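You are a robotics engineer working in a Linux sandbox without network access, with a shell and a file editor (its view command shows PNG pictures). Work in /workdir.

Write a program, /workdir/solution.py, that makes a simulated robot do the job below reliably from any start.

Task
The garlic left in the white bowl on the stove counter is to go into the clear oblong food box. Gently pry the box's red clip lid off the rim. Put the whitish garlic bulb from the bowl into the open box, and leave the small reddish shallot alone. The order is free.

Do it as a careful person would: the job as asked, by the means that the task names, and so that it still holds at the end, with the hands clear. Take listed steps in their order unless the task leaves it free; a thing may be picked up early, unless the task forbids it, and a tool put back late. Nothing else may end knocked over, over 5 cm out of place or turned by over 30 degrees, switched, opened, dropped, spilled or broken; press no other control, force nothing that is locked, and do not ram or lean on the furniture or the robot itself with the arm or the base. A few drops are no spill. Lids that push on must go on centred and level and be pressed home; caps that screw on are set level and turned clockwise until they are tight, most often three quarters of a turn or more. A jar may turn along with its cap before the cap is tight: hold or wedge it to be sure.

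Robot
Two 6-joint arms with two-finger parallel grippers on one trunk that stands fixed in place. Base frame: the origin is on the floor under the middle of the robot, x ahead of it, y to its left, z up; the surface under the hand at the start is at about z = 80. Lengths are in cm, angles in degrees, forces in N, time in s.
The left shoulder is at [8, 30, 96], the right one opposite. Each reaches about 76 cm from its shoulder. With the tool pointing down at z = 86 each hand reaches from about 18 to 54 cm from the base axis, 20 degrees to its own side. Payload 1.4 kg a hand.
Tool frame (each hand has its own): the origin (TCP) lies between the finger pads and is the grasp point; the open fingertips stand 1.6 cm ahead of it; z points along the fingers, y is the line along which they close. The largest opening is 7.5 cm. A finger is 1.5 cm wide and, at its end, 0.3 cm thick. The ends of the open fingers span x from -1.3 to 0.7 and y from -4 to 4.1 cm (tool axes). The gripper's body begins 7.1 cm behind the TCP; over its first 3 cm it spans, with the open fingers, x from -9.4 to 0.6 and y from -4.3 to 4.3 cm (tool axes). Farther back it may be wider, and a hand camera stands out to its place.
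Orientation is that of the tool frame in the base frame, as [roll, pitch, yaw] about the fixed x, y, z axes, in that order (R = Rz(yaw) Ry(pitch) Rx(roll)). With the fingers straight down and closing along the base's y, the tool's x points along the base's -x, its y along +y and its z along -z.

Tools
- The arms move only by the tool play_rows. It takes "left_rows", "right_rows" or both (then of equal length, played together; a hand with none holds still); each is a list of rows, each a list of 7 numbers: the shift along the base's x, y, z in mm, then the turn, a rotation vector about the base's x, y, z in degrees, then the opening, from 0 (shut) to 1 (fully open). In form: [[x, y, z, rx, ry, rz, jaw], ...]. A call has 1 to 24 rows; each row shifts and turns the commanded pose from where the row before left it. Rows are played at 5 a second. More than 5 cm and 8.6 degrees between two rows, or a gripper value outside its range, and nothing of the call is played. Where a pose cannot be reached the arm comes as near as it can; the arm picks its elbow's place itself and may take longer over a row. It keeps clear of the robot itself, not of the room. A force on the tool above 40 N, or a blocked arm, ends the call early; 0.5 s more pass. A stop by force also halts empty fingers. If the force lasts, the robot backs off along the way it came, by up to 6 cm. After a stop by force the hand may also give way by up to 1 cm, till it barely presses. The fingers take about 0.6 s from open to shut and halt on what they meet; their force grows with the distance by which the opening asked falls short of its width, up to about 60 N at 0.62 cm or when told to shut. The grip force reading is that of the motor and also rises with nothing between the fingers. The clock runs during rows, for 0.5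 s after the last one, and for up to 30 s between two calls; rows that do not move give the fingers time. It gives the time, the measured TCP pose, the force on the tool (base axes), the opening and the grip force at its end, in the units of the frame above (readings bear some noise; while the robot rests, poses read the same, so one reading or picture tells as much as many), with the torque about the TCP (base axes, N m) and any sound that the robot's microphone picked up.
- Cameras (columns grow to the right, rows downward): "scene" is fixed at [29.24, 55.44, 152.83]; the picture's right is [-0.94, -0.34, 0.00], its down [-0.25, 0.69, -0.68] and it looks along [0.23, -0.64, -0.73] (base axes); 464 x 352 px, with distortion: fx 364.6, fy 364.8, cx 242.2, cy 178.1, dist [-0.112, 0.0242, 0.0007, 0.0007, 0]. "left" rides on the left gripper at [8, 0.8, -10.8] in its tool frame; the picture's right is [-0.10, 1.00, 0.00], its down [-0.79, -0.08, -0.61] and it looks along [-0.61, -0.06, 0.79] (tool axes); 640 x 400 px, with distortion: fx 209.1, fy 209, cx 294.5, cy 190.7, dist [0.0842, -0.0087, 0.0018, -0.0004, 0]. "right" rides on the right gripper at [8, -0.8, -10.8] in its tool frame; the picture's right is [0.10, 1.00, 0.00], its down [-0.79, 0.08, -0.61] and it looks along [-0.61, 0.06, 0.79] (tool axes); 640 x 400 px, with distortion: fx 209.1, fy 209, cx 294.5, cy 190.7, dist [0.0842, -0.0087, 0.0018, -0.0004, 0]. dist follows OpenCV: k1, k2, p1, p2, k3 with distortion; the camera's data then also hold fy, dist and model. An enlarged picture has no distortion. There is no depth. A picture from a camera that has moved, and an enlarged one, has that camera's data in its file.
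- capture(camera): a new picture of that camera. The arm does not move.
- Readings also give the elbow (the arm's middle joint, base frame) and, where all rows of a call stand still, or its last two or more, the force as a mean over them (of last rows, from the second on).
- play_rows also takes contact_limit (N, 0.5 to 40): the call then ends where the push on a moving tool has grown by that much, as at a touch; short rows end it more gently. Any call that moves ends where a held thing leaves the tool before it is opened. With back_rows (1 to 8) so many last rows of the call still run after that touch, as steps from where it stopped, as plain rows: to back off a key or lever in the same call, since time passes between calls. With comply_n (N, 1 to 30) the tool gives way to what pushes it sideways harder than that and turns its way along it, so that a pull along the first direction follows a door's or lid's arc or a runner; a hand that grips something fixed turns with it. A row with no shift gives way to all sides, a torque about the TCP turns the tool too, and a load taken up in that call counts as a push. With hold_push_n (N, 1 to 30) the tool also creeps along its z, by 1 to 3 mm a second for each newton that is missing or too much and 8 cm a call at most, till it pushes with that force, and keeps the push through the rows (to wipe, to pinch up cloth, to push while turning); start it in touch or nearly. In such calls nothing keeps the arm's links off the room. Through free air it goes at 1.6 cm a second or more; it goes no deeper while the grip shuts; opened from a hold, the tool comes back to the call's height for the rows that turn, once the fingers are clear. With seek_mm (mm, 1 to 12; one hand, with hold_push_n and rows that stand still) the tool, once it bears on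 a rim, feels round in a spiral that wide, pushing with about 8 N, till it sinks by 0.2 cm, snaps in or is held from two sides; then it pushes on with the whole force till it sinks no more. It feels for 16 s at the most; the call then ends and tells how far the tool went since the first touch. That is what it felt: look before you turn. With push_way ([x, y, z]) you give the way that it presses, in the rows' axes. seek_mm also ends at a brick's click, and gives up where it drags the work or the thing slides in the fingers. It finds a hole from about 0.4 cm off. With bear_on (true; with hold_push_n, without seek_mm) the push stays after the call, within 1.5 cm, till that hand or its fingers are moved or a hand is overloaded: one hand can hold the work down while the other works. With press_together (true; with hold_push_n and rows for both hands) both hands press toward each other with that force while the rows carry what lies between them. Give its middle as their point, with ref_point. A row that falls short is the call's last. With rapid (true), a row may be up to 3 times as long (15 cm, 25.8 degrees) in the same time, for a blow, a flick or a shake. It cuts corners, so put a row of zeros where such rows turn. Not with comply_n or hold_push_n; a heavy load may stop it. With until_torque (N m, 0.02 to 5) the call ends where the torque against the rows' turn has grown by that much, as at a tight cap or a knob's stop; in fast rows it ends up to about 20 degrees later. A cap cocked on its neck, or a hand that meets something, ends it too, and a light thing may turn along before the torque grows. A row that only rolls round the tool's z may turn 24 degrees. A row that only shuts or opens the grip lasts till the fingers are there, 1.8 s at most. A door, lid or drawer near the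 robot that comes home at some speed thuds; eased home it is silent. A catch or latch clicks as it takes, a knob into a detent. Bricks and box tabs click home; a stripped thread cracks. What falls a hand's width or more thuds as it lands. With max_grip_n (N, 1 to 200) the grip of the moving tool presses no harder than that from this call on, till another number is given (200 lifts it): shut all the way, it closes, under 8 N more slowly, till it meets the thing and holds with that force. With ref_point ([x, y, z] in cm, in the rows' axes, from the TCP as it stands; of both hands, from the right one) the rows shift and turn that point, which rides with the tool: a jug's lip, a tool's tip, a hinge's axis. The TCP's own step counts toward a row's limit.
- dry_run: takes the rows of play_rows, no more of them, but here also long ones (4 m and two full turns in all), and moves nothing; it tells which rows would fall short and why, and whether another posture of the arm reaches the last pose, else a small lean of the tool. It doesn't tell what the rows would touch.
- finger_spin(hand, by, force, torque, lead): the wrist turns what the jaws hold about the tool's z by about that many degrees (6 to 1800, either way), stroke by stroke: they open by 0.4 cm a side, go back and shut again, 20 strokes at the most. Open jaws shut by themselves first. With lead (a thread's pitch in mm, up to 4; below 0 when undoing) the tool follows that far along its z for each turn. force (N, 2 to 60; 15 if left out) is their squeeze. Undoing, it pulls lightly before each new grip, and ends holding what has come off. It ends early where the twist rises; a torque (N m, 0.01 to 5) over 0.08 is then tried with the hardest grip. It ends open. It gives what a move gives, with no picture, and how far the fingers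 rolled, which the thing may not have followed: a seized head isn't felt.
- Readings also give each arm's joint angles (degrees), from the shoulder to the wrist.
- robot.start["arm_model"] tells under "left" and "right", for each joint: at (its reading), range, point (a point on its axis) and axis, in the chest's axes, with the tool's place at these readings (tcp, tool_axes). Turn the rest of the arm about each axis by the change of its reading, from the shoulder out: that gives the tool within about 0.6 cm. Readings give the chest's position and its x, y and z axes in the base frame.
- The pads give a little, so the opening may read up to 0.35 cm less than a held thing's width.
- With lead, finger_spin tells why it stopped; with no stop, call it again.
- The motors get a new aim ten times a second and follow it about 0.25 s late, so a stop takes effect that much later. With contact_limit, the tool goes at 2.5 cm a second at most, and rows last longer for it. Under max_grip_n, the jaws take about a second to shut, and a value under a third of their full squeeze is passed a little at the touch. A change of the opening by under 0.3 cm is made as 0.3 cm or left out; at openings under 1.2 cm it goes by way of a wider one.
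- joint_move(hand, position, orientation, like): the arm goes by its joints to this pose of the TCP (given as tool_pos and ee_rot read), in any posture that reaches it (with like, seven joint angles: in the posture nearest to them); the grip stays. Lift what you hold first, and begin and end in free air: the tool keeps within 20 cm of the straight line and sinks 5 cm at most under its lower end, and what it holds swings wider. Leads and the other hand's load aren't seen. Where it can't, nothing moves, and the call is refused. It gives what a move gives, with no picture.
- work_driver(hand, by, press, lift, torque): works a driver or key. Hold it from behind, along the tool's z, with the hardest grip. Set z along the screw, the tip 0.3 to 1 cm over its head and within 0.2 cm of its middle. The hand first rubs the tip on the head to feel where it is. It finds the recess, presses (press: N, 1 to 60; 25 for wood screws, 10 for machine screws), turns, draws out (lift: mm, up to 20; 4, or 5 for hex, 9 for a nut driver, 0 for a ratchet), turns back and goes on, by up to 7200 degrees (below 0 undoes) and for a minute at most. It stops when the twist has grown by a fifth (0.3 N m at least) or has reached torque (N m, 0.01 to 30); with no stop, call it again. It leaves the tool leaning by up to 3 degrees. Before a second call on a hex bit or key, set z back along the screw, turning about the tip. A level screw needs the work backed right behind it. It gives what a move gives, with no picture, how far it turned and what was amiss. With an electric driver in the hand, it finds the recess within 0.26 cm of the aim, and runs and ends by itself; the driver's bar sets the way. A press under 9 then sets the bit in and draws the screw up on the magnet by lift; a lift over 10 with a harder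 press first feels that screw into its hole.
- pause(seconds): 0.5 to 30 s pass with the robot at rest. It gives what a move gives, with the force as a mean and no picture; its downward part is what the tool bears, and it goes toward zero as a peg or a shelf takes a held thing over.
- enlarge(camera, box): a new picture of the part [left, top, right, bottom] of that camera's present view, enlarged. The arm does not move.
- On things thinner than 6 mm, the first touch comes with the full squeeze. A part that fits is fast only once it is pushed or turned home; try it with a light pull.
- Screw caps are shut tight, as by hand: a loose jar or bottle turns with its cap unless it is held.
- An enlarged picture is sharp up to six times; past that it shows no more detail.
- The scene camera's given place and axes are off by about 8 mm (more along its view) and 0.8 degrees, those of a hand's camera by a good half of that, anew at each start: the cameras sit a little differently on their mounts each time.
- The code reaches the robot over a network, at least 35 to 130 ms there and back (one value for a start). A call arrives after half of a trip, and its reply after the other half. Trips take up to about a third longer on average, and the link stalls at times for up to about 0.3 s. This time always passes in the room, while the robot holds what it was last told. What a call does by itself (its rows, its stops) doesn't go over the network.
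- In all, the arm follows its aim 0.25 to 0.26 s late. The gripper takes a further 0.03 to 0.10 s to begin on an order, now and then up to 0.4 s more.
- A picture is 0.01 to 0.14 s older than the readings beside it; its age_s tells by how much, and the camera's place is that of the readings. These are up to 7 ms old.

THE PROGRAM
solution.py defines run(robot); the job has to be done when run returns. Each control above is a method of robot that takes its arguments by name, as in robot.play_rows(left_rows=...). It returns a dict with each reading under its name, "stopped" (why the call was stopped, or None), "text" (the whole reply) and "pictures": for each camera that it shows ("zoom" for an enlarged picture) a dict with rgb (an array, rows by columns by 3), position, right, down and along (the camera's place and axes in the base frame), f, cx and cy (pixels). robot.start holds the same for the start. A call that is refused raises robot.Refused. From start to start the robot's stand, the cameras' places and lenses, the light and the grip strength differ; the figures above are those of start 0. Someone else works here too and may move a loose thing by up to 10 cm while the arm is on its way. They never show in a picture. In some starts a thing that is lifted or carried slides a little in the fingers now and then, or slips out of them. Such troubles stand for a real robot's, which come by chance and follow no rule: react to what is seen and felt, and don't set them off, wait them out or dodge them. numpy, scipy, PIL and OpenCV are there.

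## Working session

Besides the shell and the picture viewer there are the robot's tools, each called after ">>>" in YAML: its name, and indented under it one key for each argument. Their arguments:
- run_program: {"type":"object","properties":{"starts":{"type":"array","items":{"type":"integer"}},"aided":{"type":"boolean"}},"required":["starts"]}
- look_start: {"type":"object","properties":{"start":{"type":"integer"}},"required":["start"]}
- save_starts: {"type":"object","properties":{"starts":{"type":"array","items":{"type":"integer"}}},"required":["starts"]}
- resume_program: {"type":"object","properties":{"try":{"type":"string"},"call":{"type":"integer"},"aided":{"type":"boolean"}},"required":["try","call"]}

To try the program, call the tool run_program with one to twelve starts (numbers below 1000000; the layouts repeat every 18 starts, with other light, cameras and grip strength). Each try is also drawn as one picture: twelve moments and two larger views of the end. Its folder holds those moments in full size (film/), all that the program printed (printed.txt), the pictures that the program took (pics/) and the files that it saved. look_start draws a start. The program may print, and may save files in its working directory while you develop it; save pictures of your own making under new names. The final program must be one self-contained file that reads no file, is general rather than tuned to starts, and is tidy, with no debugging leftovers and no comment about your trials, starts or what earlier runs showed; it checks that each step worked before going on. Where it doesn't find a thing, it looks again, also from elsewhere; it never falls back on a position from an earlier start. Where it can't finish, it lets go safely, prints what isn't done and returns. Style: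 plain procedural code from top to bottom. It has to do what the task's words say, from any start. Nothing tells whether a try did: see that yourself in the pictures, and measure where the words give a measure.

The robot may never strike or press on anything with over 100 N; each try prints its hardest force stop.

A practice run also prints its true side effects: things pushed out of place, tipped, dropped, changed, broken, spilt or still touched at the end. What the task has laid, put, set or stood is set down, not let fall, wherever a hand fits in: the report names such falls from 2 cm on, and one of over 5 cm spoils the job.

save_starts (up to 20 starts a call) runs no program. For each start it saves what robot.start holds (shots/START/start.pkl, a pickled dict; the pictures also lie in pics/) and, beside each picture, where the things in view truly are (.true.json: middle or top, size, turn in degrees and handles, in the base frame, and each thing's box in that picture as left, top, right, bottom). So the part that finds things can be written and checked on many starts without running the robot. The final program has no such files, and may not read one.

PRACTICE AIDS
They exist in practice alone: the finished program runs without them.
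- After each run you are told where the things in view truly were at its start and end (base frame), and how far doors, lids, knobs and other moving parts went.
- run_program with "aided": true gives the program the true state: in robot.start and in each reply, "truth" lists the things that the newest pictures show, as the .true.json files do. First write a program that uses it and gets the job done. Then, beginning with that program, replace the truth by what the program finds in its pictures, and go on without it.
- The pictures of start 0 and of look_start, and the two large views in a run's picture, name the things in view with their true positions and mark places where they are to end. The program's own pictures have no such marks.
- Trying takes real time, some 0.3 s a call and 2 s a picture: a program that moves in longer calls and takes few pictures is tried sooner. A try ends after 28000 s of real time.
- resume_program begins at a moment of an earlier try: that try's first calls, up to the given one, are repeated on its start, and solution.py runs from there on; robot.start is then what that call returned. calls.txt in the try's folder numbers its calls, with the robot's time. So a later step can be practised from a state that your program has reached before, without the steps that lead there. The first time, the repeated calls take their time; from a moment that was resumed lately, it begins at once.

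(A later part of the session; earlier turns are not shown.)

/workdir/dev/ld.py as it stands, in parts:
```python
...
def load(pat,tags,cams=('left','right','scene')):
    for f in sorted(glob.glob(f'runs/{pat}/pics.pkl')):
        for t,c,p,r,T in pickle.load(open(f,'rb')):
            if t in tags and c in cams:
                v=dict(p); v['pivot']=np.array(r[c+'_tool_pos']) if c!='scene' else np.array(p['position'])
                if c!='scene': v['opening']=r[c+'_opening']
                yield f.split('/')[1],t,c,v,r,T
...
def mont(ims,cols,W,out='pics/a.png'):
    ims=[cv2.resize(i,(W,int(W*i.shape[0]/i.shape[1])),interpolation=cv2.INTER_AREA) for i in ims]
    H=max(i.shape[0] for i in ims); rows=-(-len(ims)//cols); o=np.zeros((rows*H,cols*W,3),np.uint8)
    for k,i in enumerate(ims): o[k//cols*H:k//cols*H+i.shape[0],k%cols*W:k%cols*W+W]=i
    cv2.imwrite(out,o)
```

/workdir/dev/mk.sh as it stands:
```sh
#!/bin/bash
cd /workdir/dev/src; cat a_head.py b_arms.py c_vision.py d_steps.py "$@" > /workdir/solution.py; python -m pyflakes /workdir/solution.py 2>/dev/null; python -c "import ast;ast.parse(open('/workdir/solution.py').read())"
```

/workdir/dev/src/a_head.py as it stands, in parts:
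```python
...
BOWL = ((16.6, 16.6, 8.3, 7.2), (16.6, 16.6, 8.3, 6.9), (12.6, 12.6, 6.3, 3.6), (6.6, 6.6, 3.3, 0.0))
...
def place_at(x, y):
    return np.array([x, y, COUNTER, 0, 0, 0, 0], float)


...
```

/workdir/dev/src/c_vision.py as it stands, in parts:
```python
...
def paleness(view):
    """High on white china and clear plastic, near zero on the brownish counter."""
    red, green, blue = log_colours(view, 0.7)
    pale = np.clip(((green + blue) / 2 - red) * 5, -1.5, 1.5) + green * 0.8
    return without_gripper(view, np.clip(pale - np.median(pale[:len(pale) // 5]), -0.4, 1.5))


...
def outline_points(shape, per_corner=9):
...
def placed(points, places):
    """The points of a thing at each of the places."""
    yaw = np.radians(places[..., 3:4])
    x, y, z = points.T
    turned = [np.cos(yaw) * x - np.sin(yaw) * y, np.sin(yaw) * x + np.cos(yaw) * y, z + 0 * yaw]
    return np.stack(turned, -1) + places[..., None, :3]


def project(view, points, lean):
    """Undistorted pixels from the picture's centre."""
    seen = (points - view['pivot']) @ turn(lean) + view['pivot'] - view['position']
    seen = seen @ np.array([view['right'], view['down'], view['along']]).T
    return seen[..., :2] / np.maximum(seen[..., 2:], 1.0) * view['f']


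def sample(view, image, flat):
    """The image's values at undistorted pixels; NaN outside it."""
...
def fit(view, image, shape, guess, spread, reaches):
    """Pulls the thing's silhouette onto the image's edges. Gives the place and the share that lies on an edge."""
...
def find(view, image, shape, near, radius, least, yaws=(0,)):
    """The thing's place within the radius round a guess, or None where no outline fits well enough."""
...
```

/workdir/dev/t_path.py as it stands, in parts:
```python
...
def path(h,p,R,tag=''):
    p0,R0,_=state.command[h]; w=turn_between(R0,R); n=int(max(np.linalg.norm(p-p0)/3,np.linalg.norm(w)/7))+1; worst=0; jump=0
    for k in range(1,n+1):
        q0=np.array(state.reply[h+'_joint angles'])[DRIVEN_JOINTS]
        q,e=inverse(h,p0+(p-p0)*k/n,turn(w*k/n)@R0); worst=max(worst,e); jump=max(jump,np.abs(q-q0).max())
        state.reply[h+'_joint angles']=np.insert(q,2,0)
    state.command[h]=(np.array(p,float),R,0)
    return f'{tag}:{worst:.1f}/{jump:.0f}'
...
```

```bash
cd /workdir && cat dev/src/d_steps.py
```

```text
def survey(shape, feature, least, yaws=(0,)):
    """Looks over the counter from one lookout after another. Gives the thing's place, or None, and the last view."""
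    for hand, x, y in LOOKOUTS:
        view = look_at(hand, np.array([x, y, COUNTER]), 21)
        place = find(view, feature(view), shape, place_at(55, 0), 36, least, yaws)
        if place is not None:
            break
        park(hand)
    return place, view


def park(hand):
    rise(hand, 11)
    go(hand, np.array([38.0, 30.0 * SIDE[hand], COUNTER + 20]), hand_axes(0, 80))


# ---------------------------------------------------------------- the lid

def free_spot(view, lid):
    """A bare patch of counter to the right of the box where the right hand can lay the lid."""
    spots = np.array([np.r_[lid[:3] + distance * heading(azimuth), yaw, lid[4:]]
                      for distance in (22, 25) for azimuth in range(-160, -19, 8) for yaw in (-10, -25, -40)])
    patch = np.array([(x, y, 0) for x in np.linspace(-7.5, 7.5, 9) for y in np.linspace(-14, 10, 13)])
    flat = project(view, placed(patch, spots), lid[4:])
    red, green, blue = log_colours(view, 3)
    oddness = 0
    for image, tolerance in ((green, 0.5), (red - green, 0.15), (blue - green, 0.15)):
        values = sample(view, without_gripper(view, image), flat)
        oddness = np.maximum(oddness, np.abs(values - np.nanmedian(values)) / tolerance)
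    clutter = np.where(np.isnan(oddness), 0.15, oddness > 1).mean(axis=1)
    detour = np.linalg.norm(spots[:, :2] - lid[:2] - [0, -22], axis=1) + np.abs(spots[:, 3] + 25) / 5
    for spot in spots[np.argsort(clutter + 0.006 * detour)]:
        behind = point_at(spot, [-2, -13, 3])
        if behind[0] > 35 and within_reach('right', behind, axes_at(spot, 74, 20, 90)):
            return spot
    return None


def hover_pose(hand, lid):
    side = SIDE[hand]
    return point_at(lid, [-5, 13 * side, 14.6]), hand_axes(lid[3] - 66 * side, 15, -90 * side)


def sight_lid(hand, lid):
    """Looks at the lid from over this hand's end of it, following it till it is where it was expected."""
    for _ in range(3):
        go(hand, *hover_pose(hand, lid))
        view = look(hand)
        seen = find(view, redness(view), LID, lid, 14, 0.75, range(-30, 31, 15))
        if seen is None or apart(seen, lid) < 4:
            return seen
        lid = seen
    return None


def reach_lid_end(hand, lid, tip, dip):
    """Brings the fingertips level to a point at this hand's end of the box, after a last look from close by."""
    side = SIDE[hand]
    for azimuth in range(-74 * side, -40 * side, 4 * side):
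        position = point_at(lid, tip) - TIP_AHEAD * hand_axes(lid[3] + azimuth, dip)[:, 2]
        short = position + 3 * side * heading(lid[3] + 90)
        if within_reach(hand, short, axes_at(lid, azimuth - 3 * side, dip, -90 * side)):
            break
    if not settle(hand, short, axes_at(lid, azimuth, dip, -90 * side)):
        return None
    view = look(hand)
    seen, share = fit(view, redness(view), LID, lid, (0.3, 0.3, 0.5, 0.3, 1, 1, 1), (12, 8, 5, 3, 3))
    if share < 0.5 or apart(seen, lid) > 1.2:
        return None
    return azimuth if advance(hand, position + UP * (seen[2] - lid[2])) else None


def leave_lid_end(hand, lid):
    nudge(hand, 4 * SIDE[hand] * heading(lid[3] + 90) + UP, step=2.0)
    go(hand, *hover_pose(hand, lid))


def pinch_lid(lid):
    """The right hand takes the lid's lip between its fingertips."""
    go('right', jaw=0.5, max_grip_n=200)
    if reach_lid_end('right', lid, [-0.3, -7.25, 6.65], 3) is None:
        return False
    go('right', jaw=0, hold=3, max_grip_n=30)
    return holds_lid()


def holds_lid():
    return 0.5 < opening('right') < 1.4


def squeeze(poses, along, force, jaw, **options):
    """Both hands hold their poses and press the box between them."""
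    left = pushing('left', *poses['left'], -force * along)
    right = pushing('right', *poses['right'], force * along - UP)
    return move({'left': (*left, jaw), 'right': (*right, 0)}, step=1.0, swing=2.0, **options)


def pry_lid(lid, force):
    """The left fingers hook under the lip and spread: one keeps its hold on the wall, the other lifts the lid."""
    lid = sight_lid('left', lid)
    if lid is None:
        return
    along = heading(lid[3] + 90)
    azimuth = reach_lid_end('left', lid, [-0.3, 7.5, 5.3], 8)
    if azimuth is not None:
        poses = {hand: measured(hand) for hand in SIDE}
        touch = poses['left']
        squeeze(poses, along, 6, 0)
        poses['left'] = touch[0] - 0.5 * along + 3.7 * UP, axes_at(lid, azimuth, -1, -90)
        squeeze(poses, along, 8, 0)
        squeeze(poses, along, force, 0)
        jaw = 0
        while not state.popped and jaw < 0.33 and holds_lid():
            jaw += 0.044
            squeeze(poses, along, min(force + 16 * jaw, 23), jaw, hold=1)
        jaw += 0.1 if state.popped else 0
        squeeze(poses, along, 8, jaw)
        poses['left'] = touch[0] - 0.2 * along + 0.5 * UP, touch[1]
        squeeze(poses, along, 5, jaw)
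        squeeze(poses, along, 0, jaw)
    leave_lid_end('left', lid)


def lay_lid(lid, spot):
    """Lifts the loose lid clear of the rim and lays it on the spot, far end first."""
    grip, axes = measured('right')
    offset = turn(UP * -lid[3]) @ (grip - lid[:3]) * [1, 1, 0]
    azimuth = np.degrees(np.arctan2(axes[1, 2], axes[0, 2])) - lid[3]
    spot = np.r_[spot[:2], lid[2], spot[3], lid[4:]]
    way = ((state.command['right'][0] + 3.5 * UP, None, 1.0, 30),
           (point_at(lid, offset + [0, -3, 15.5]), axes_at(lid, azimuth - 2, 12, 90), 1.5, 30),
           (point_at(spot, offset + 14.5 * UP), axes_at(spot, azimuth, 20, 90), 2.0, 30),
           (point_at(spot, offset + 1.8 * UP), None, 1.0, 10))
    for position, axes, step, grip_force in way:
        if holds_lid():
            go('right', position, axes, step=step, swing=5.0, max_grip_n=grip_force)
    let_go_of_lid()


def let_go_of_lid():
    go('right', jaw=0.3, hold=2, max_grip_n=200)
    nudge('right', -4 * state.command['right'][1][:, 2], step=1.0)
    rise('right', 13)


def inspect_box(box):
    """The open box's place as the right hand sees it from above, or None, and the view."""
    view = look_at('right', box[:3], 19)
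    return find(view, paleness(view), BOX, place_at(*box[:2]), 14, 0.7, range(-45, 46, 15)), view


def open_box():
    """Pries the lid off and lays it aside. Gives the open box's place, or None."""
    lid, force = None, 14
    for _ in range(ATTEMPTS):
        if lid is None:
            lid, view = survey(LID, redness, 0.75, range(-90, 90, 15))
            if lid is None:
                print('The lid is not to be seen.')
                return None
            spot = free_spot(view, lid)
            if spot is None:
                print('There is no room for the lid.')
                return None
        move({hand: (*hover_pose(hand, lid), 0) for hand in SIDE})
        lid = sight_lid('right', lid)
        if lid is None:
            park('left')
            continue
        if pinch_lid(lid) and not state.popped:
            pry_lid(lid, force)
            force = min(force + 3, 21)
        if not (state.popped and holds_lid()):
            let_go_of_lid()
            continue
        lay_lid(lid, spot)
        box, view = inspect_box(lid)
        if box is not None:
            return box
        covering = find(view, redness(view), LID, lid, 8, 0.75, range(-30, 31, 15))
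        if covering is None:
            return lid
        lid = covering
    print('The lid did not come off.')
    return None


# ---------------------------------------------------------------- the garlic

def spot_garlic(view, place, floor, radius, least):
    """The garlic's place on a floor of this height, within the radius round a place, or None."""
    near = place + np.r_[0, 0, floor, 0, 0, 0, 0]
    places, scores = search(view, pinkness(view), GARLIC, near, radius, max(0.3, radius / 40))
    return places[0] if scores[0] > least else None


def sight_bowl(bowl):
    """Looks into the bowl with the left hand, first from well back. Gives its place, or None, and the view."""
    go('left', jaw=0)
    for height, most in ((20, 45), (16, 57), (16, 57)):
        view = look_at('left', bowl[:3] + 2 * UP, height, most)
        seen = find(view, paleness(view), BOWL, bowl, 14, 0.75)
        if seen is None or (most > 45 and apart(seen, bowl) < 3):
            break
        bowl = seen
    return seen, view


def search_counter(bowl, box):
    """Looks for the garlic on the counter round the bowl and the box. Gives its place, or None, and the box's."""
    middle = (bowl[:2] + box[:2]) / 2
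    for hand, shift in (('left', (-5, 2)), ('right', (-3, -3)), ('left', (-14, 6)), ('right', (-14, -16))):
        region = np.r_[middle + shift, bowl[2:]] if hand == 'left' else place_at(*(middle + shift))
        garlic = spot_garlic(look_at(hand, region[:3], 21, 66), region, 0, 26, 0.35)
        if hand == 'right':
            park('right')
        if garlic is not None:
            garlic = np.r_[garlic[:2], bowl[2:]]
            view = look_at('left', garlic[:3], 17, 63)
            garlic = spot_garlic(view, garlic, 0, 6, 0.5)
        if garlic is not None:
            seen = find(view, paleness(view), BOX, box, 8, 0.7, range(-30, 31, 15))
            return garlic, box if seen is None else seen
        park('left')
    return None, box


def clearance(points, shape, place):
    """How far the points keep out of a thing; below zero where one is in it."""
    *sizes, heights = np.array(sorted(shape, key=lambda level: level[3])).T
    local = (points - place[:3]) @ turn(UP * place[3])
    length, width, radius = (np.interp(local[:, 2], heights, size) for size in sizes)
    beyond = np.abs(local[:, :2]) - np.c_[width / 2 - radius, length / 2 - radius]
    aside = np.linalg.norm(np.maximum(beyond, 0), axis=1) + np.minimum(beyond.max(axis=1), 0) - radius
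    return np.maximum(aside, local[:, 2] - heights[-1]).min()


def clearest_azimuth(garlic, bowl, box):
    """From which way the open left hand best passes the bowl and the box to a garlic on the counter."""
    centre = garlic[:3] + GARLIC_RADIUS * UP
    ratings = {}
    for aside in range(-48, 49, 12):
        azimuth = bearing('left', centre) + aside
        axes = steepest('left', centre, azimuth, 70, garlic)
        if within_reach('left', centre, axes):
            points = centre + OPEN_HAND @ axes.T
            room = min(clearance(points, BOWL, bowl), clearance(points, BOX, box), 1.5)
            ratings[azimuth] = room - 0.01 * abs(aside)
    return max(ratings, key=ratings.get, default=bearing('left', centre))


def holds_garlic():
    return 3.2 < opening('left') < 5.2 and state.command['left'][2] == 0


def grip_garlic(garlic, azimuth, bowl, in_bowl):
    """Takes the garlic with the left hand and lifts it. Gives the pose over it and the pose of the grip, or None."""
    centre = garlic[:3] + GARLIC_RADIUS * UP
    over = np.r_[centre[:2], bowl[2] + CARRY_HEIGHT] - 4 * heading(azimuth)
    most = 56 if in_bowl else 70
    high_axes = steepest('left', over, azimuth, most, garlic)
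    if not settle('left', over, high_axes, 0.85):
        return None
    if in_bowl:
        view = look('left')
        seen, share = fit(view, paleness(view), BOWL, bowl, (1, 1, 0.5, 1, 1, 1, 1), (12, 8, 5, 3, 3))
        if share < 0.5 or apart(seen, bowl) > 1.5:
            return None
    advance('left', centre - 0.6 * UP, steepest('left', centre, azimuth, most, garlic))
    go('left', jaw=0, hold=5, max_grip_n=20)
    grip = measured('left')
    if not holds_garlic():
        go('left', jaw=0.85, hold=2, max_grip_n=200)
    go('left', over, high_axes, step=1.5)
    return ((over, high_axes), grip) if holds_garlic() else None


def release_garlic(over):
    go('left', jaw=min(opening('left') / FULL_OPENING + 0.15, 1), hold=2, max_grip_n=200)
    go('left', *over, step=1.5)


def sight_box(box):
    """Carries the garlic to the left end of the box and looks for the box. Gives its place, or None."""
    for height in (CARRY_HEIGHT, CARRY_HEIGHT + 4, CARRY_HEIGHT + 8):
        beside = np.r_[box[:2], box[2] + height] + 14 * heading(115)
        go('left', beside, steepest('left', beside, -50, 46, box), step=2.0, swing=5.0)
        if not holds_garlic():
            return None
        view = look('left')
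        seen = find(view, paleness(view), BOX, box, 14, 0.7, range(-45, 46, 15))
        if seen is not None:
            return seen
    return None


def set_garlic_down(box, height):
    """Lowers the garlic, held at this height over its underside, onto the floor of the box. True once let go there."""
    over = point_at(box, [0.6, 0, CARRY_HEIGHT - 0.5])
    high_axes = steepest('left', over, box[3] - 15, 54, box)
    go('left', over, high_axes, step=2.0, swing=5.0)
    if not holds_garlic():
        return False
    view = look('left')
    box, share = fit(view, paleness(view), BOX, box, (1.5, 1.5, 0.5, 4, 1, 1, 1), (20, 12, 8, 5, 3, 3))
    down = point_at(box, [0.6, 0, height - 0.3])
    if share < 0.45 or apart(down, over) > 3:
        return False
    advance('left', np.r_[down[:2], measured('left')[0][2] - 1.5])
    if holds_garlic():
        advance('left', down, steepest('left', down, box[3] - 15, 54, box))
    if not holds_garlic():
        return False
    release_garlic((over + UP, high_axes))
    return True


def carry_garlic(garlic, over, grip, box):
    """Sets the held garlic down in the box or, failing that, back where it was taken."""
    for _ in range(3):
        seen = sight_box(box)
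        if seen is not None and set_garlic_down(seen, grip[0][2] - garlic[2]):
            return
        if not holds_garlic():
            print('The garlic slipped out of the fingers.')
            return
    go('left', *over, step=2.0)
    go('left', *grip, step=1.0)
    release_garlic(over)


def fill_box(bowl, box):
    """Brings the garlic from the bowl into the box. True once it is seen to lie there."""
    for _ in range(ATTEMPTS):
        if bowl is None:
            park('left')
            bowl, _ = survey(BOWL, paleness, 0.8)
            park('right')
            if bowl is None:
                print('The bowl is not to be seen.')
                return False
        bowl, view = sight_bowl(bowl)
        if bowl is None:
            continue
        box = np.r_[box[:2], bowl[2], box[3], bowl[4:]]
        garlic = spot_garlic(view, bowl, BOWL_FLOOR, 3.5, 0.2)
        in_bowl = garlic is not None
        if not in_bowl:
            garlic, box = search_counter(bowl, box)
        if garlic is not None:
            azimuth = bearing('left', garlic) if in_bowl else clearest_azimuth(garlic, bowl, box)
            poses = grip_garlic(garlic, azimuth, bowl, in_bowl)
            if poses is None:
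                continue
            carry_garlic(garlic, *poses, box)
        park('left')
        seen, view = inspect_box(box)
        park('right')
        if seen is not None:
            if spot_garlic(view, seen, BOX_FLOOR, 6.5, 0.2) is not None:
                return True
            box = seen
    return False


# ---------------------------------------------------------------- the job

def run(robot):
    state.robot, state.reply, state.popped = robot, robot.start, False
    state.command = {hand: (*measured(hand), 1.0) for hand in SIDE}
    move({hand: (measured(hand)[0] + 8 * UP, None, 0) for hand in SIDE})
    bowl, _ = survey(BOWL, paleness, 0.8)
    box = open_box()
    park('right')
    if box is None:
        print('Not done: the box is not open, and the garlic is still in the bowl.')
    elif fill_box(bowl, box):
        print('Done: the lid is off and the garlic lies in the box.')
        return
    else:
        print('Not done: the lid is off, but the garlic is not seen in the box.')
    park('left')
```

```bash
cd /workdir && cat dev/src/shim.py dev/src/drop.py && dev/mk.sh && tail -5 solution.py && ls runs
```

```text
# ======== dev shim (not part of the final program)
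import pickle as _pk, sys as _sys
np.set_printoptions(precision=1, suppress=True, linewidth=170)
_T={}; _P=[]; _NAME={LID:'food box lid',BOX:'food box',BOWL:'serving bowl',GARLIC:'garlic bulb'}; _LOG=[]
def _log(*a): _LOG.append(' '.join(str(x) for x in a))
def _who():
    f=_sys._getframe(2); o=[]
    while f and len(o)<1:
        n=f.f_code.co_name
        if n not in('go','nudge','advance','settle','look_at','squeeze','find','rise') and not n.startswith(('_','<')): o.append(n)
        f=f.f_back
    return '<'.join(o)
def _tr(n):
    t=_T.get(n); return np.array(t['centre']) if t else np.full(3,np.nan)
def _brief():
    return ' '.join(f"{k}{_tr(n)}y{_T.get(n,{}).get('yaw')}t{_T.get(n,{}).get('tilt')}" for k,n in(('B','food box'),('L','food box lid')))+f" G{_tr('garlic bulb')}"
class _R:
    def __init__(s,r): s.r=r; s.start=r.start; s.Refused=r.Refused
    def __getattr__(s,n):
        def _call(**k):
            o=getattr(s.r,n)(**k)
            for t in o.get('truth',[]) or []: _T[t['name']]=t
            return o
        return _call
_look,_find,_fit,_move,_search,_run=look,find,fit,move,search,run
def _look2(h):
    v=_look(h); _P.append((f'{len(_P)}{_who()}',h,v,{k:x for k,x in state.reply.items() if k not in('pictures','truth')},dict(_T))); _log('look',_P[-1][0],h); return v
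_sh=[]
def _fit2(v,im,shape,*a):
    p,s=_fit(v,im,shape,*a); _sh.append(round(float(s),2))
    if _sys._getframe(1).f_code.co_name!='find': _log('  fit',_NAME[shape],p-np.r_[_tr(_NAME[shape])[:2],80,0,0,0,0],'d',(p-a[0])[:3],_sh[-1])
    return p,s
def _find2(v,im,shape,*a):
    _sh.clear(); p=_find(v,im,shape,*a); _log('  find',_NAME[shape],None if p is None else p-np.r_[np.nan_to_num(_tr(_NAME[shape])[:2]),80,0,0,0,0],_sh); return p
def _search2(v,im,shape,*a):
    P,S=_search(v,im,shape,*a)
    if shape==GARLIC: _log('  garlic',P[0,:2]-np.nan_to_num(_tr('garlic bulb')[:2]),'from centre',P[0,:2]-a[0][:2],round(float(S[0]),2))
    return P,S
def _move2(g,*a,**k):
    ok=_move(g,*a,**k); r=state.reply
    why='' if ok else ' STOP '+str(r['stopped'] or [l for l in r['text'].split('\n') if 'reach' in l])[:150]
    _log(f"{r['time']:.1f}",_who(),*[f"{h[0]}{measured(h)[0]} o{opening(h)} F{np.array(r[h+'_wrist_force'])}" for h in g],r.get('heard') or '',_brief(),why)
    if why: print(f"{r['time']:.0f}",_who(),why[:110])
    if r.get('heard'): print(f"{r['time']:.0f}",_who(),r['heard'],opening('left'))
    return ok
look,find,fit,move,search=_look2,_find2,_fit2,_move2,_search2
def run(robot):
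    for t in robot.start.get('truth',[]) or []: _T[t['name']]=t
    try: _run(_R(robot))
    finally:
        _pk.dump(_P,open('pics.pkl','wb')); open('log.txt','w').write('\n'.join(_LOG)+'\n'); print('t',state.reply['time'],'looks',len(_P))

# ======== dev: let go of the garlic once on the way, to practise the recovery
_move3=move; _drop={}
def _move4(g,*a,**k):
    w=_who()
    if 'plan' not in _drop:
        rng=np.random.default_rng(int(abs(state.robot.start['pictures']['scene']['position'][0])*1000))
        _drop['plan']=PLAN(rng); print('plan',_drop['plan'])
    if not _drop.get('done') and w==_drop['plan'][0] and 'left' in g and g['left'][0] is not None and holds_garlic():
        _drop['done']=True; f=_drop['plan'][1]; p0,R0,_=state.command['left']; p,R,_=g['left']
        _move3({'left':(p0+(p-p0)*f,turn(turn_between(R0,R)*f)@R0,0)},*a,**k)
        _move3({'left':(None,None,.8)},hold=2); _move3({'left':(None,None,0)},hold=2,max_grip_n=200); print('dropped at',_brief()); return False
    return _move3(g,*a,**k)
move=_move4
def PLAN(rng): return ('sight_box',round(rng.uniform(.15,.6),2)) if rng.random()<.5 else ('set_garlic_down',round(rng.uniform(.2,.5),2))
        print('Done: the lid is off and the garlic lies in the box.')
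        return
    else:
        print('Not done: the lid is off, but the garlic is not seen in the box.')
    park('left')
002_start17
002_start6
003_start2
004_start2
005_start2
006_start2
007_start2
008_start17
009_start2
010_start2
011_start2
012_start2
013_start2
014_start2
015_start2
016_start2
017_start2
018_start2
019_start0
019_start1
019_start2
020_start1
020_start3
020_start4
020_start5
020_start7
020_start8
021_start3
022_start0
022_start1
022_start4
022_start5
022_start7
022_start8
023_start17
023_start2
023_start5
024_start18
024_start19
024_start20
024_start21
024_start22
024_start23
```

>>> run_program:
  starts: [24,25]

```text
start 24: the program ran to its end; ended at 101 s after 92 calls; force stops 0; side effects: none; picture: runs/025_start24/film.png
truly, at the start (base frame, cm): food box middle [51.5, -6.0, 83.4], turned -90.0 degrees; garlic bulb middle [68.5, 11.4, 83.5], turned -90.0 degrees; shallot middle [47.5, 30.0, 81.7], turned -90.0 degrees; tomato sauce bottle middle [63.0, 36.2, 91.8], turned -90.0 degrees; food box lid middle [51.5, -6.0, 86.6], turned -90.0 degrees; sugar jar middle [68.0, 25.5, 90.7], turned -90.0 degrees; sugar jar lid middle [68.0, 25.5, 100.5], turned -90.0 degrees; annatto oil bottle middle [71.0, -28.5, 91.8], turned -90.0 degrees; serving bowl middle [68.5, 11.4, 83.6], turned -90.0 degrees; stock powder jar middle [74.0, 40.8, 91.2], turned -90.0 degrees; stock powder jar lid middle [74.0, 40.8, 101.5], turned -90.0 degrees; pan lid middle [71.5, -8.6, 85.6], turned -90.0 degrees; brown plate middle [71.5, -8.6, 81.7], turned -90.0 degrees
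truly, at the end (base frame, cm): food box middle [50.9, -5.1, 83.4], turned -88.0 degrees; garlic bulb middle [68.5, 11.4, 83.5], turned -90.0 degrees; shallot middle [47.5, 30.0, 81.7], turned -90.0 degrees; food box lid middle [51.2, -27.4, 80.5], turned -114.0 degrees; tomato sauce bottle middle [63.0, 36.2, 91.8], turned -90.0 degrees; sugar jar lid middle [68.0, 25.5, 100.5], turned -90.0 degrees; sugar jar middle [68.0, 25.5, 90.7], turned -90.0 degrees; annatto oil bottle middle [71.0, -28.5, 91.8], turned -90.0 degrees; stock powder jar lid middle [74.0, 40.8, 101.5], turned -90.0 degrees; stock powder jar middle [74.0, 40.8, 91.2], turned -90.0 degrees; serving bowl middle [68.5, 11.4, 83.6], turned -90.0 degrees; pan lid middle [71.5, -8.6, 85.6], turned -90.0 degrees; brown plate middle [71.5, -8.6, 81.7], turned -90.0 degrees
Not done: the lid is off, but the garlic is not seen in the box.

start 25: the program ran to its end; ended at 85 s after 61 calls; force stops 0; side effects: none; picture: runs/025_start25/film.png
truly, at the start (base frame, cm): food box middle [46.5, -11.0, 83.4], turned -90.0 degrees; garlic bulb middle [63.5, 6.4, 83.5], turned -90.0 degrees; shallot middle [42.5, 25.0, 81.7], turned -90.0 degrees; tomato sauce bottle middle [58.0, 31.2, 91.8], turned -90.0 degrees; food box lid middle [46.5, -11.0, 86.6], turned -90.0 degrees; sugar jar middle [63.0, 20.5, 90.7], turned -90.0 degrees; annatto oil bottle middle [66.0, -33.5, 91.8], turned -90.0 degrees; sugar jar lid middle [63.0, 20.5, 100.5], turned -90.0 degrees; stock powder jar middle [69.0, 35.8, 91.2], turned -90.0 degrees; pan lid middle [66.5, -13.6, 85.6], turned -90.0 degrees; brown plate middle [66.5, -13.6, 81.7], turned -90.0 degrees; stock powder jar lid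 middle [69.0, 35.8, 101.5], turned -90.0 degrees; serving bowl middle [63.5, 6.4, 83.6], turned -90.0 degrees; hob right zone button middle [60.0, 64.0, 86.0], slid to -0.0 (shut 0.0, open 0.2); salt jar middle [81.0, -39.3, 89.9], turned -90.0 degrees; salt jar lid middle [81.0, -39.3, 99.0], turned -90.0 degrees
truly, at the end (base frame, cm): food box middle [46.6, -10.4, 83.4], turned -90.0 degrees; garlic bulb middle [47.5, -11.5, 82.5], turned -84.0 degrees; shallot middle [42.5, 25.0, 81.7], turned -90.0 degrees; food box lid middle [48.0, -32.5, 80.5], turned -118.0 degrees; tomato sauce bottle middle [58.0, 31.2, 91.8], turned -90.0 degrees; sugar jar lid middle [63.0, 20.5, 100.5], turned -90.0 degrees; sugar jar middle [63.0, 20.5, 90.7], turned -90.0 degrees; annatto oil bottle middle [66.0, -33.5, 91.8], turned -90.0 degrees; stock powder jar lid middle [69.0, 35.8, 101.5], turned -90.0 degrees; stock powder jar middle [69.0, 35.8, 91.2], turned -90.0 degrees; pan lid middle [66.5, -13.6, 85.6], turned -90.0 degrees; brown plate middle [66.5, -13.6, 81.7], turned -90.0 degrees; serving bowl middle [63.5, 6.4, 83.6], turned -90.0 degrees; salt jar lid middle [81.0, -39.3, 99.0], turned -90.0 degrees
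truly, parts that move: hob right zone button slides from 0 (shut) to 2 (open) mm: -0 at the start, -0 to -0 on the way, -0 at the end
Done: the lid is off and the garlic lies in the box.
```

```bash
cd /workdir && ls runs/025_start24 runs/025_start24/pics | head -80 && cat runs/025_start24/calls.txt | cut -c1-110 | tail -60; cat dev/v.py dev/t2.py dev/t4.py
```

```text
runs/025_start24:
calls.txt
film
film.png
pics
printed.txt
solution.py

runs/025_start24/pics:
000_left.json
000_left.png
000_right.json
000_right.png
000_scene.json
000_scene.png
003_right.json
003_right.png
005_right.json
005_right.png
009_right.json
009_right.png
012_right.json
012_right.png
017_left.json
017_left.png
020_left.json
020_left.png
049_right.json
049_right.png
054_left.json
054_left.png
056_left.json
056_left.png
059_left.json
059_left.png
063_left.json
063_left.png
065_left.json
065_left.png
069_left.json
069_left.png
072_left.json
072_left.png
075_left.json
075_left.png
078_left.json
078_left.png
082_left.json
082_left.png
084_left.json
084_left.png
087_left.json
087_left.png
091_left.json
091_left.png
093_left.json
093_left.png
097_left.json
097_left.png
100_left.json
100_left.png
103_left.json
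103_left.png
106_left.json
106_left.png
33 35.4 s play_rows
34 37.1 s play_rows
35 39.6 s play_rows
36 42.8 s play_rows
37 44.1 s play_rows
38 45.5 s play_rows
39 46.9 s play_rows
40 50.1 s play_rows
41 50.2 s capture
42 52.7 s play_rows
43 53.6 s play_rows
44 56.6 s play_rows
45 56.7 s capture
46 58.3 s play_rows
47 58.4 s capture
48 60.1 s play_rows
49 60.9 s play_rows
50 60.9 s capture
51 62.1 s play_rows
52 64.1 s play_rows
53 64.1 s capture
54 65.8 s play_rows
55 65.8 s capture
56 67.4 s play_rows
57 68.2 s play_rows
58 68.2 s capture
59 69.6 s play_rows
60 71.6 s play_rows
61 71.6 s capture
62 73.3 s play_rows
63 73.3 s capture
64 74.8 s play_rows
65 75.5 s play_rows
66 75.6 s capture
67 77.2 s play_rows
68 79.1 s play_rows
69 79.2 s capture
70 80.9 s play_rows
71 80.9 s capture
72 82.3 s play_rows
73 83.0 s play_rows
74 83.1 s capture
75 84.3 s play_rows
76 86.3 s play_rows
77 86.3 s capture
78 88.1 s play_rows
79 88.1 s capture
80 89.5 s play_rows
81 90.5 s play_rows
82 90.5 s capture
83 91.7 s play_rows
84 93.7 s play_rows
85 93.8 s capture
86 95.5 s play_rows
87 95.5 s capture
88 97.0 s play_rows
89 97.7 s play_rows
90 97.8 s capture
91 98.5 s play_rows
92 101.3 s play_rows
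import sys,pickle,cv2,numpy as np
# v.py cols scale run:tag:cam[:l,t,r,b] ...
cols=int(sys.argv[1]); W=int(sys.argv[2]); ims=[]
for a in sys.argv[3:]:
    a=a.split(':'); P=pickle.load(open(f'runs/{a[0]}/pics.pkl','rb'))
    for t,c,p,r,T in P:
        if t in a[1].split(',') and c==a[2]:
            im=p['rgb'][...,::-1].copy()
            if len(a)>3: l,tt,rr,b=map(int,a[3].split(',')); im=im[tt:b,l:rr]
            im=cv2.resize(im,(W,int(W*im.shape[0]/im.shape[1])),interpolation=cv2.INTER_CUBIC)
            cv2.putText(im,f'{a[0]} {t} {c}',(3,14),0,.45,(0,255,255),1); ims.append(im)
H=max(i.shape[0] for i in ims); rows=-(-len(ims)//cols); o=np.zeros((rows*H,cols*W,3),np.uint8)
for k,i in enumerate(ims): o[k//cols*H:k//cols*H+i.shape[0],k%cols*W:k%cols*W+W]=i
cv2.imwrite('pics/a.png',o)
import sys,time,re,glob,pickle; sys.path.insert(0,'dev')
from ld import mont
for f in 'a_head','b_arms','c_vision': exec(open(f'dev/src/{f}.py').read())
np.set_printoptions(precision=1,suppress=True,linewidth=170)
def views(pat,tag,cam=None):
    for f in sorted(glob.glob(f'runs/{pat}/pics.pkl')):
        for t,c,v,r,T in pickle.load(open(f,'rb')):
            if re.fullmatch(r'\d+('+tag+')',t) and cam in(None,c): yield f.split('/')[1]+' '+t+' '+c[0],v,{k:np.array(x['centre']) for k,x in T.items()}
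import sys; sys.path.insert(0,'dev')
from t2 import *
pat=sys.argv[1]
for tag,name,shape,floor,rad in(('sight_bowl','serving bowl',BOWL,1.4,3.5),('inspect_box','food box',BOX,.4,6)):
    pos=[];neg=[]
    for n,v,T in views(pat,tag):
        if shape==BOWL and v['pivot'][0]<T[name][0]-14: continue
        p=find(v,paleness(v),shape,place_at(*T[name][:2]),4,.6)
        if p is None: continue
        P,S=search(v,pinkness(v),GARLIC,p+[0,0,floor,0,0,0,0],rad,.3)
        d=T['garlic bulb'][:2]-T[name][:2]
        if np.linalg.norm(d)<6: pos.append(f'{S[0]:.2f}{P[0,:2]-p[:2]-d}')
        else: neg.append(f'{S[0]:.2f}')
    print(tag,'POS',*pos); print('NEG',*neg)
```

View /workdir/runs/025_start24/film.png

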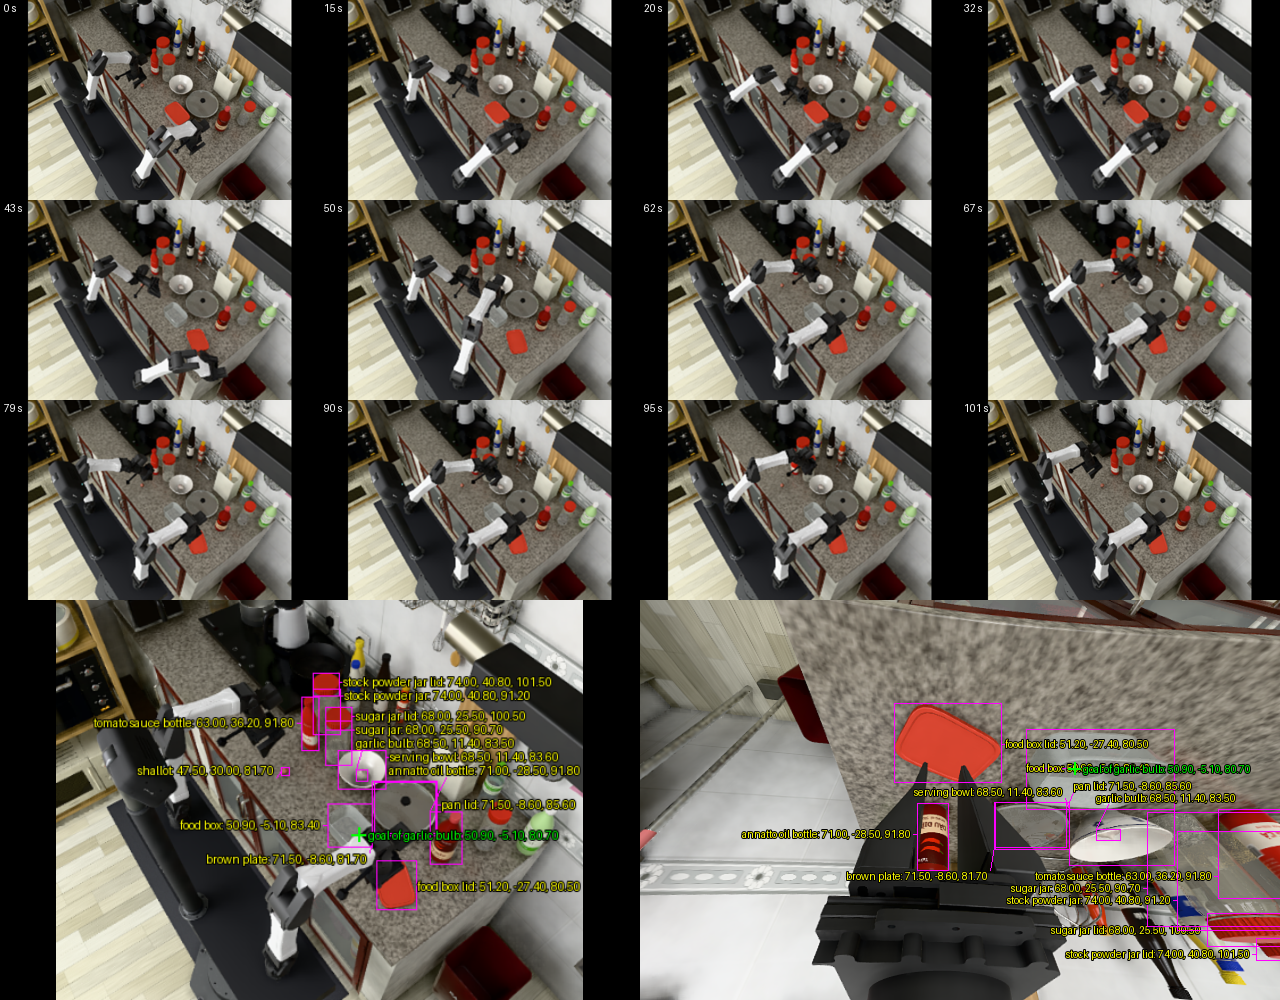

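```bash
cd /workdir && cat runs/025_start24/pics/059_left.json; cat dev/ld.py; python - <<'E'
import cv2,numpy as np
ims=[cv2.imread(f'runs/025_start24/pics/{n}_left.png') for n in('054','056','059','069')]
cv2.imwrite('pics/a.png',np.vstack([np.hstack(ims[:2]),np.hstack(ims[2:])]))
E
```

```text
{"position": [52.28, 18.18, 93.35], "right": [0.3365, 0.9401, 0.0547], "down": [0.2227, -0.1359, 0.9654], "along": [0.915, -0.3127, -0.2551], "f": 209.1, "cx": 294.5, "cy": 190.7, "fy": 209.0, "dist": [0.0842, -0.0087, 0.0018, -0.0004, 0], "model": "radial", "age_s": 0.054}import sys,pickle,glob; sys.path.insert(0,'dev')
import numpy as np,cv2
np.set_printoptions(precision=2,suppress=True,linewidth=170)
import vis
def load(pat,tags,cams=('left','right','scene')):
    for f in sorted(glob.glob(f'runs/{pat}/pics.pkl')):
        for t,c,p,r,T in pickle.load(open(f,'rb')):
            if t in tags and c in cams:
                v=dict(p); v['pivot']=np.array(r[c+'_tool_pos']) if c!='scene' else np.array(p['position'])
                if c!='scene': v['opening']=r[c+'_opening']
                yield f.split('/')[1],t,c,v,r,T
def draw(v,txt=''):
    im=cv2.resize(v['rgb'][...,::-1],None,fx=2,fy=2,interpolation=cv2.INTER_CUBIC)
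    for P,col in zip(v.get('dbg',()),((0,255,0),(255,0,0))):
        for u,w in zip(*vis.pixels(v,P)):
            if abs(u)<2000 and abs(w)<2000: cv2.circle(im,(int(2*u+1),int(2*w+1)),1,col,-1)
    cv2.putText(im,txt,(5,20),0,.7,(0,255,255),2); return im
def mont(ims,cols,W,out='pics/a.png'):
    ims=[cv2.resize(i,(W,int(W*i.shape[0]/i.shape[1])),interpolation=cv2.INTER_AREA) for i in ims]
    H=max(i.shape[0] for i in ims); rows=-(-len(ims)//cols); o=np.zeros((rows*H,cols*W,3),np.uint8)
    for k,i in enumerate(ims): o[k//cols*H:k//cols*H+i.shape[0],k%cols*W:k%cols*W+W]=i
    cv2.imwrite(out,o)
```

View /workdir/pics/a.png

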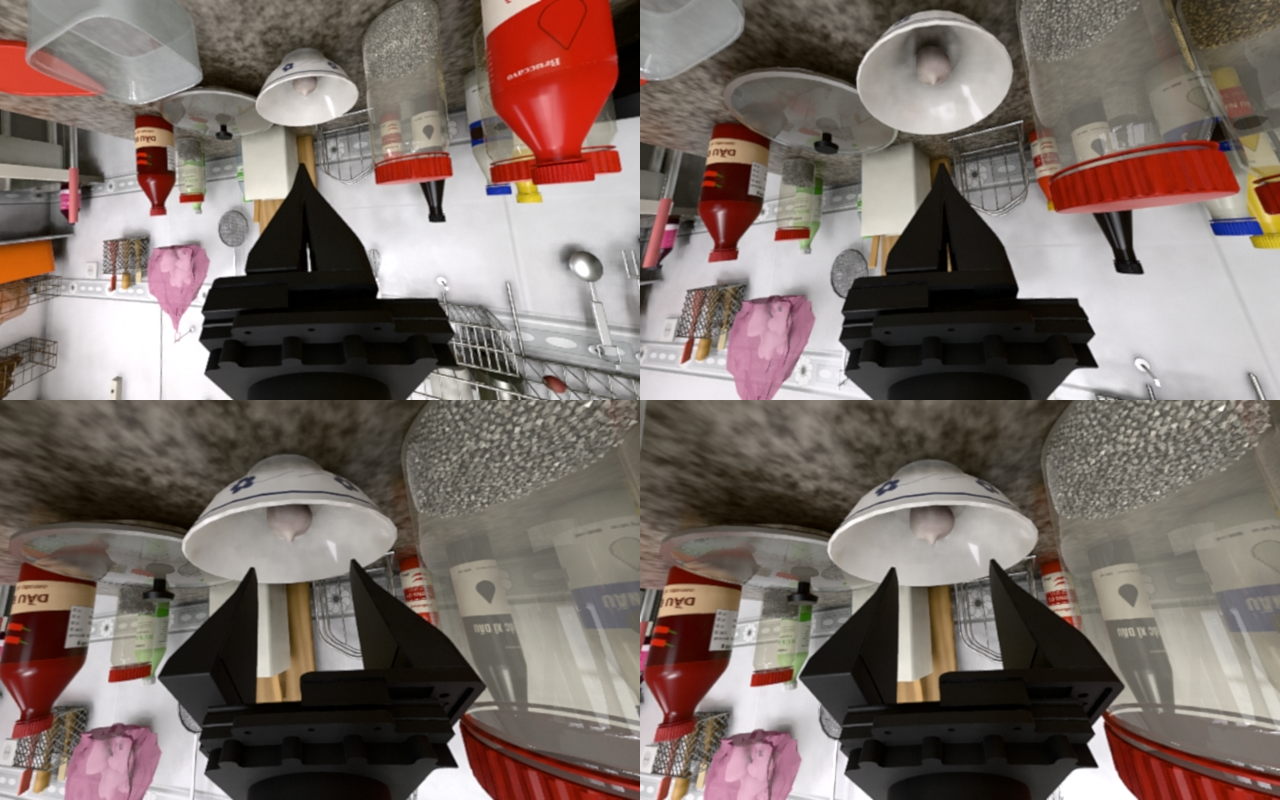

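```bash
cd /workdir && cat >> dev/t2.py <<'E'
import json
def raw(run,n,opening=0):
    f=glob.glob(f'runs/{run}/pics/{n}_*.json')[0]; v=json.load(open(f)); s=1 if 'left' in f.split('/')[-1] else -1
    v={k:np.array(x) if isinstance(x,list) else x for k,x in v.items()}; v['rgb']=cv2.imread(f[:-4]+'png')[...,::-1]
    C=np.array([[-.1*s,1,0],[-.79,-.08*s,-.61],[-.61,-.06*s,.79]]); u,_,w=np.linalg.svd(C); C=u@w
    R=np.array([v['right'],v['down'],v['along']]).T@C
    v['axes']=R; v['pivot']=v['position']-R@[8,.8*s,-10.8]; v['opening']=opening; return v
def show(v,items,txt=''):
    im=cv2.resize(v['rgb'][...,::-1],None,fx=2,fy=2,interpolation=cv2.INTER_CUBIC)
    for (shape,p),col in zip(items,((0,255,0),(255,0,0),(0,0,255),(0,255,255))):
        if p is None: continue
        fl=project(v,placed(outline_points(shape),p),p[4:]); g=np.indices(v['rgb'].shape[:2]).astype(float)
        for u,w in zip(sample(v,g[1],fl),sample(v,g[0],fl)):
            if np.isfinite(u): cv2.circle(im,(int(2*u+1),int(2*w+1)),2,col,-1)
    cv2.putText(im,txt,(5,30),0,1,(0,255,255),2); return im
E
cat > dev/t5.py <<'E'
import sys; sys.path.insert(0,'dev')
from t2 import *
ims=[]
for a,b,c in(('054','056','059'),('063','065','069'),('072','075','078')):
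    v=raw('025_start24',a); p=find(v,paleness(v),BOWL,place_at(68.5,11.4),14,.75); print(p,v['pivot'])
    v=raw('025_start24',b); p=find(v,paleness(v),BOWL,p,14,.75); print(p,v['pivot']); ims.append(show(v,[(BOWL,p)]))
    v=raw('025_start24',c,6.4); q,s=fit(v,paleness(v),BOWL,p,(1,1,.5,1,1,1,1),(12,8,5,3,3)); print(q,s,v['pivot'],np.degrees(np.arcsin(-v['axes'][2,2]))); ims.append(show(v,[(BOWL,p),(BOWL,q)]))
mont(ims[:2],2,800)
E
python dev/t5.py
```

```text
[67.9 12.9 79.2 -0.7 -0.5 -3.7 -0. ] [ 47.7  17.3 101.5]
[67.7 12.9 77.5  2.2 -1.4 -6.8 -0.1] [59.8 14.8 97.1]
[67.4 13.5 77.7  2.2 -1.6 -6.8 -0.1] 0.0 [64.5 14.  89.7] 52.36573184847458
[68.1 12.8 79.  -2.  -0.4 -3.6  0. ] [48.2 18.4 99.4]
[67.6 12.7 77.6  1.  -1.3 -6.6 -0. ] [60.1 15.  96.6]
[67.7 12.4 77.7  1.1 -1.4 -6.4 -0. ] 0.0 [64.3 13.7 89.8] 54.00463960240163
[68.  12.7 79.1  2.4 -0.6 -3.7 -0.1] [47.9 18.3 99. ]
[67.6 12.8 77.6  2.  -1.3 -6.5 -0.1] [59.9 15.1 97. ]
[67.6 12.8 77.6  2.  -1.3 -6.5 -0.1] 0.0 [64.1 13.8 89.8] 54.167508729587894
```

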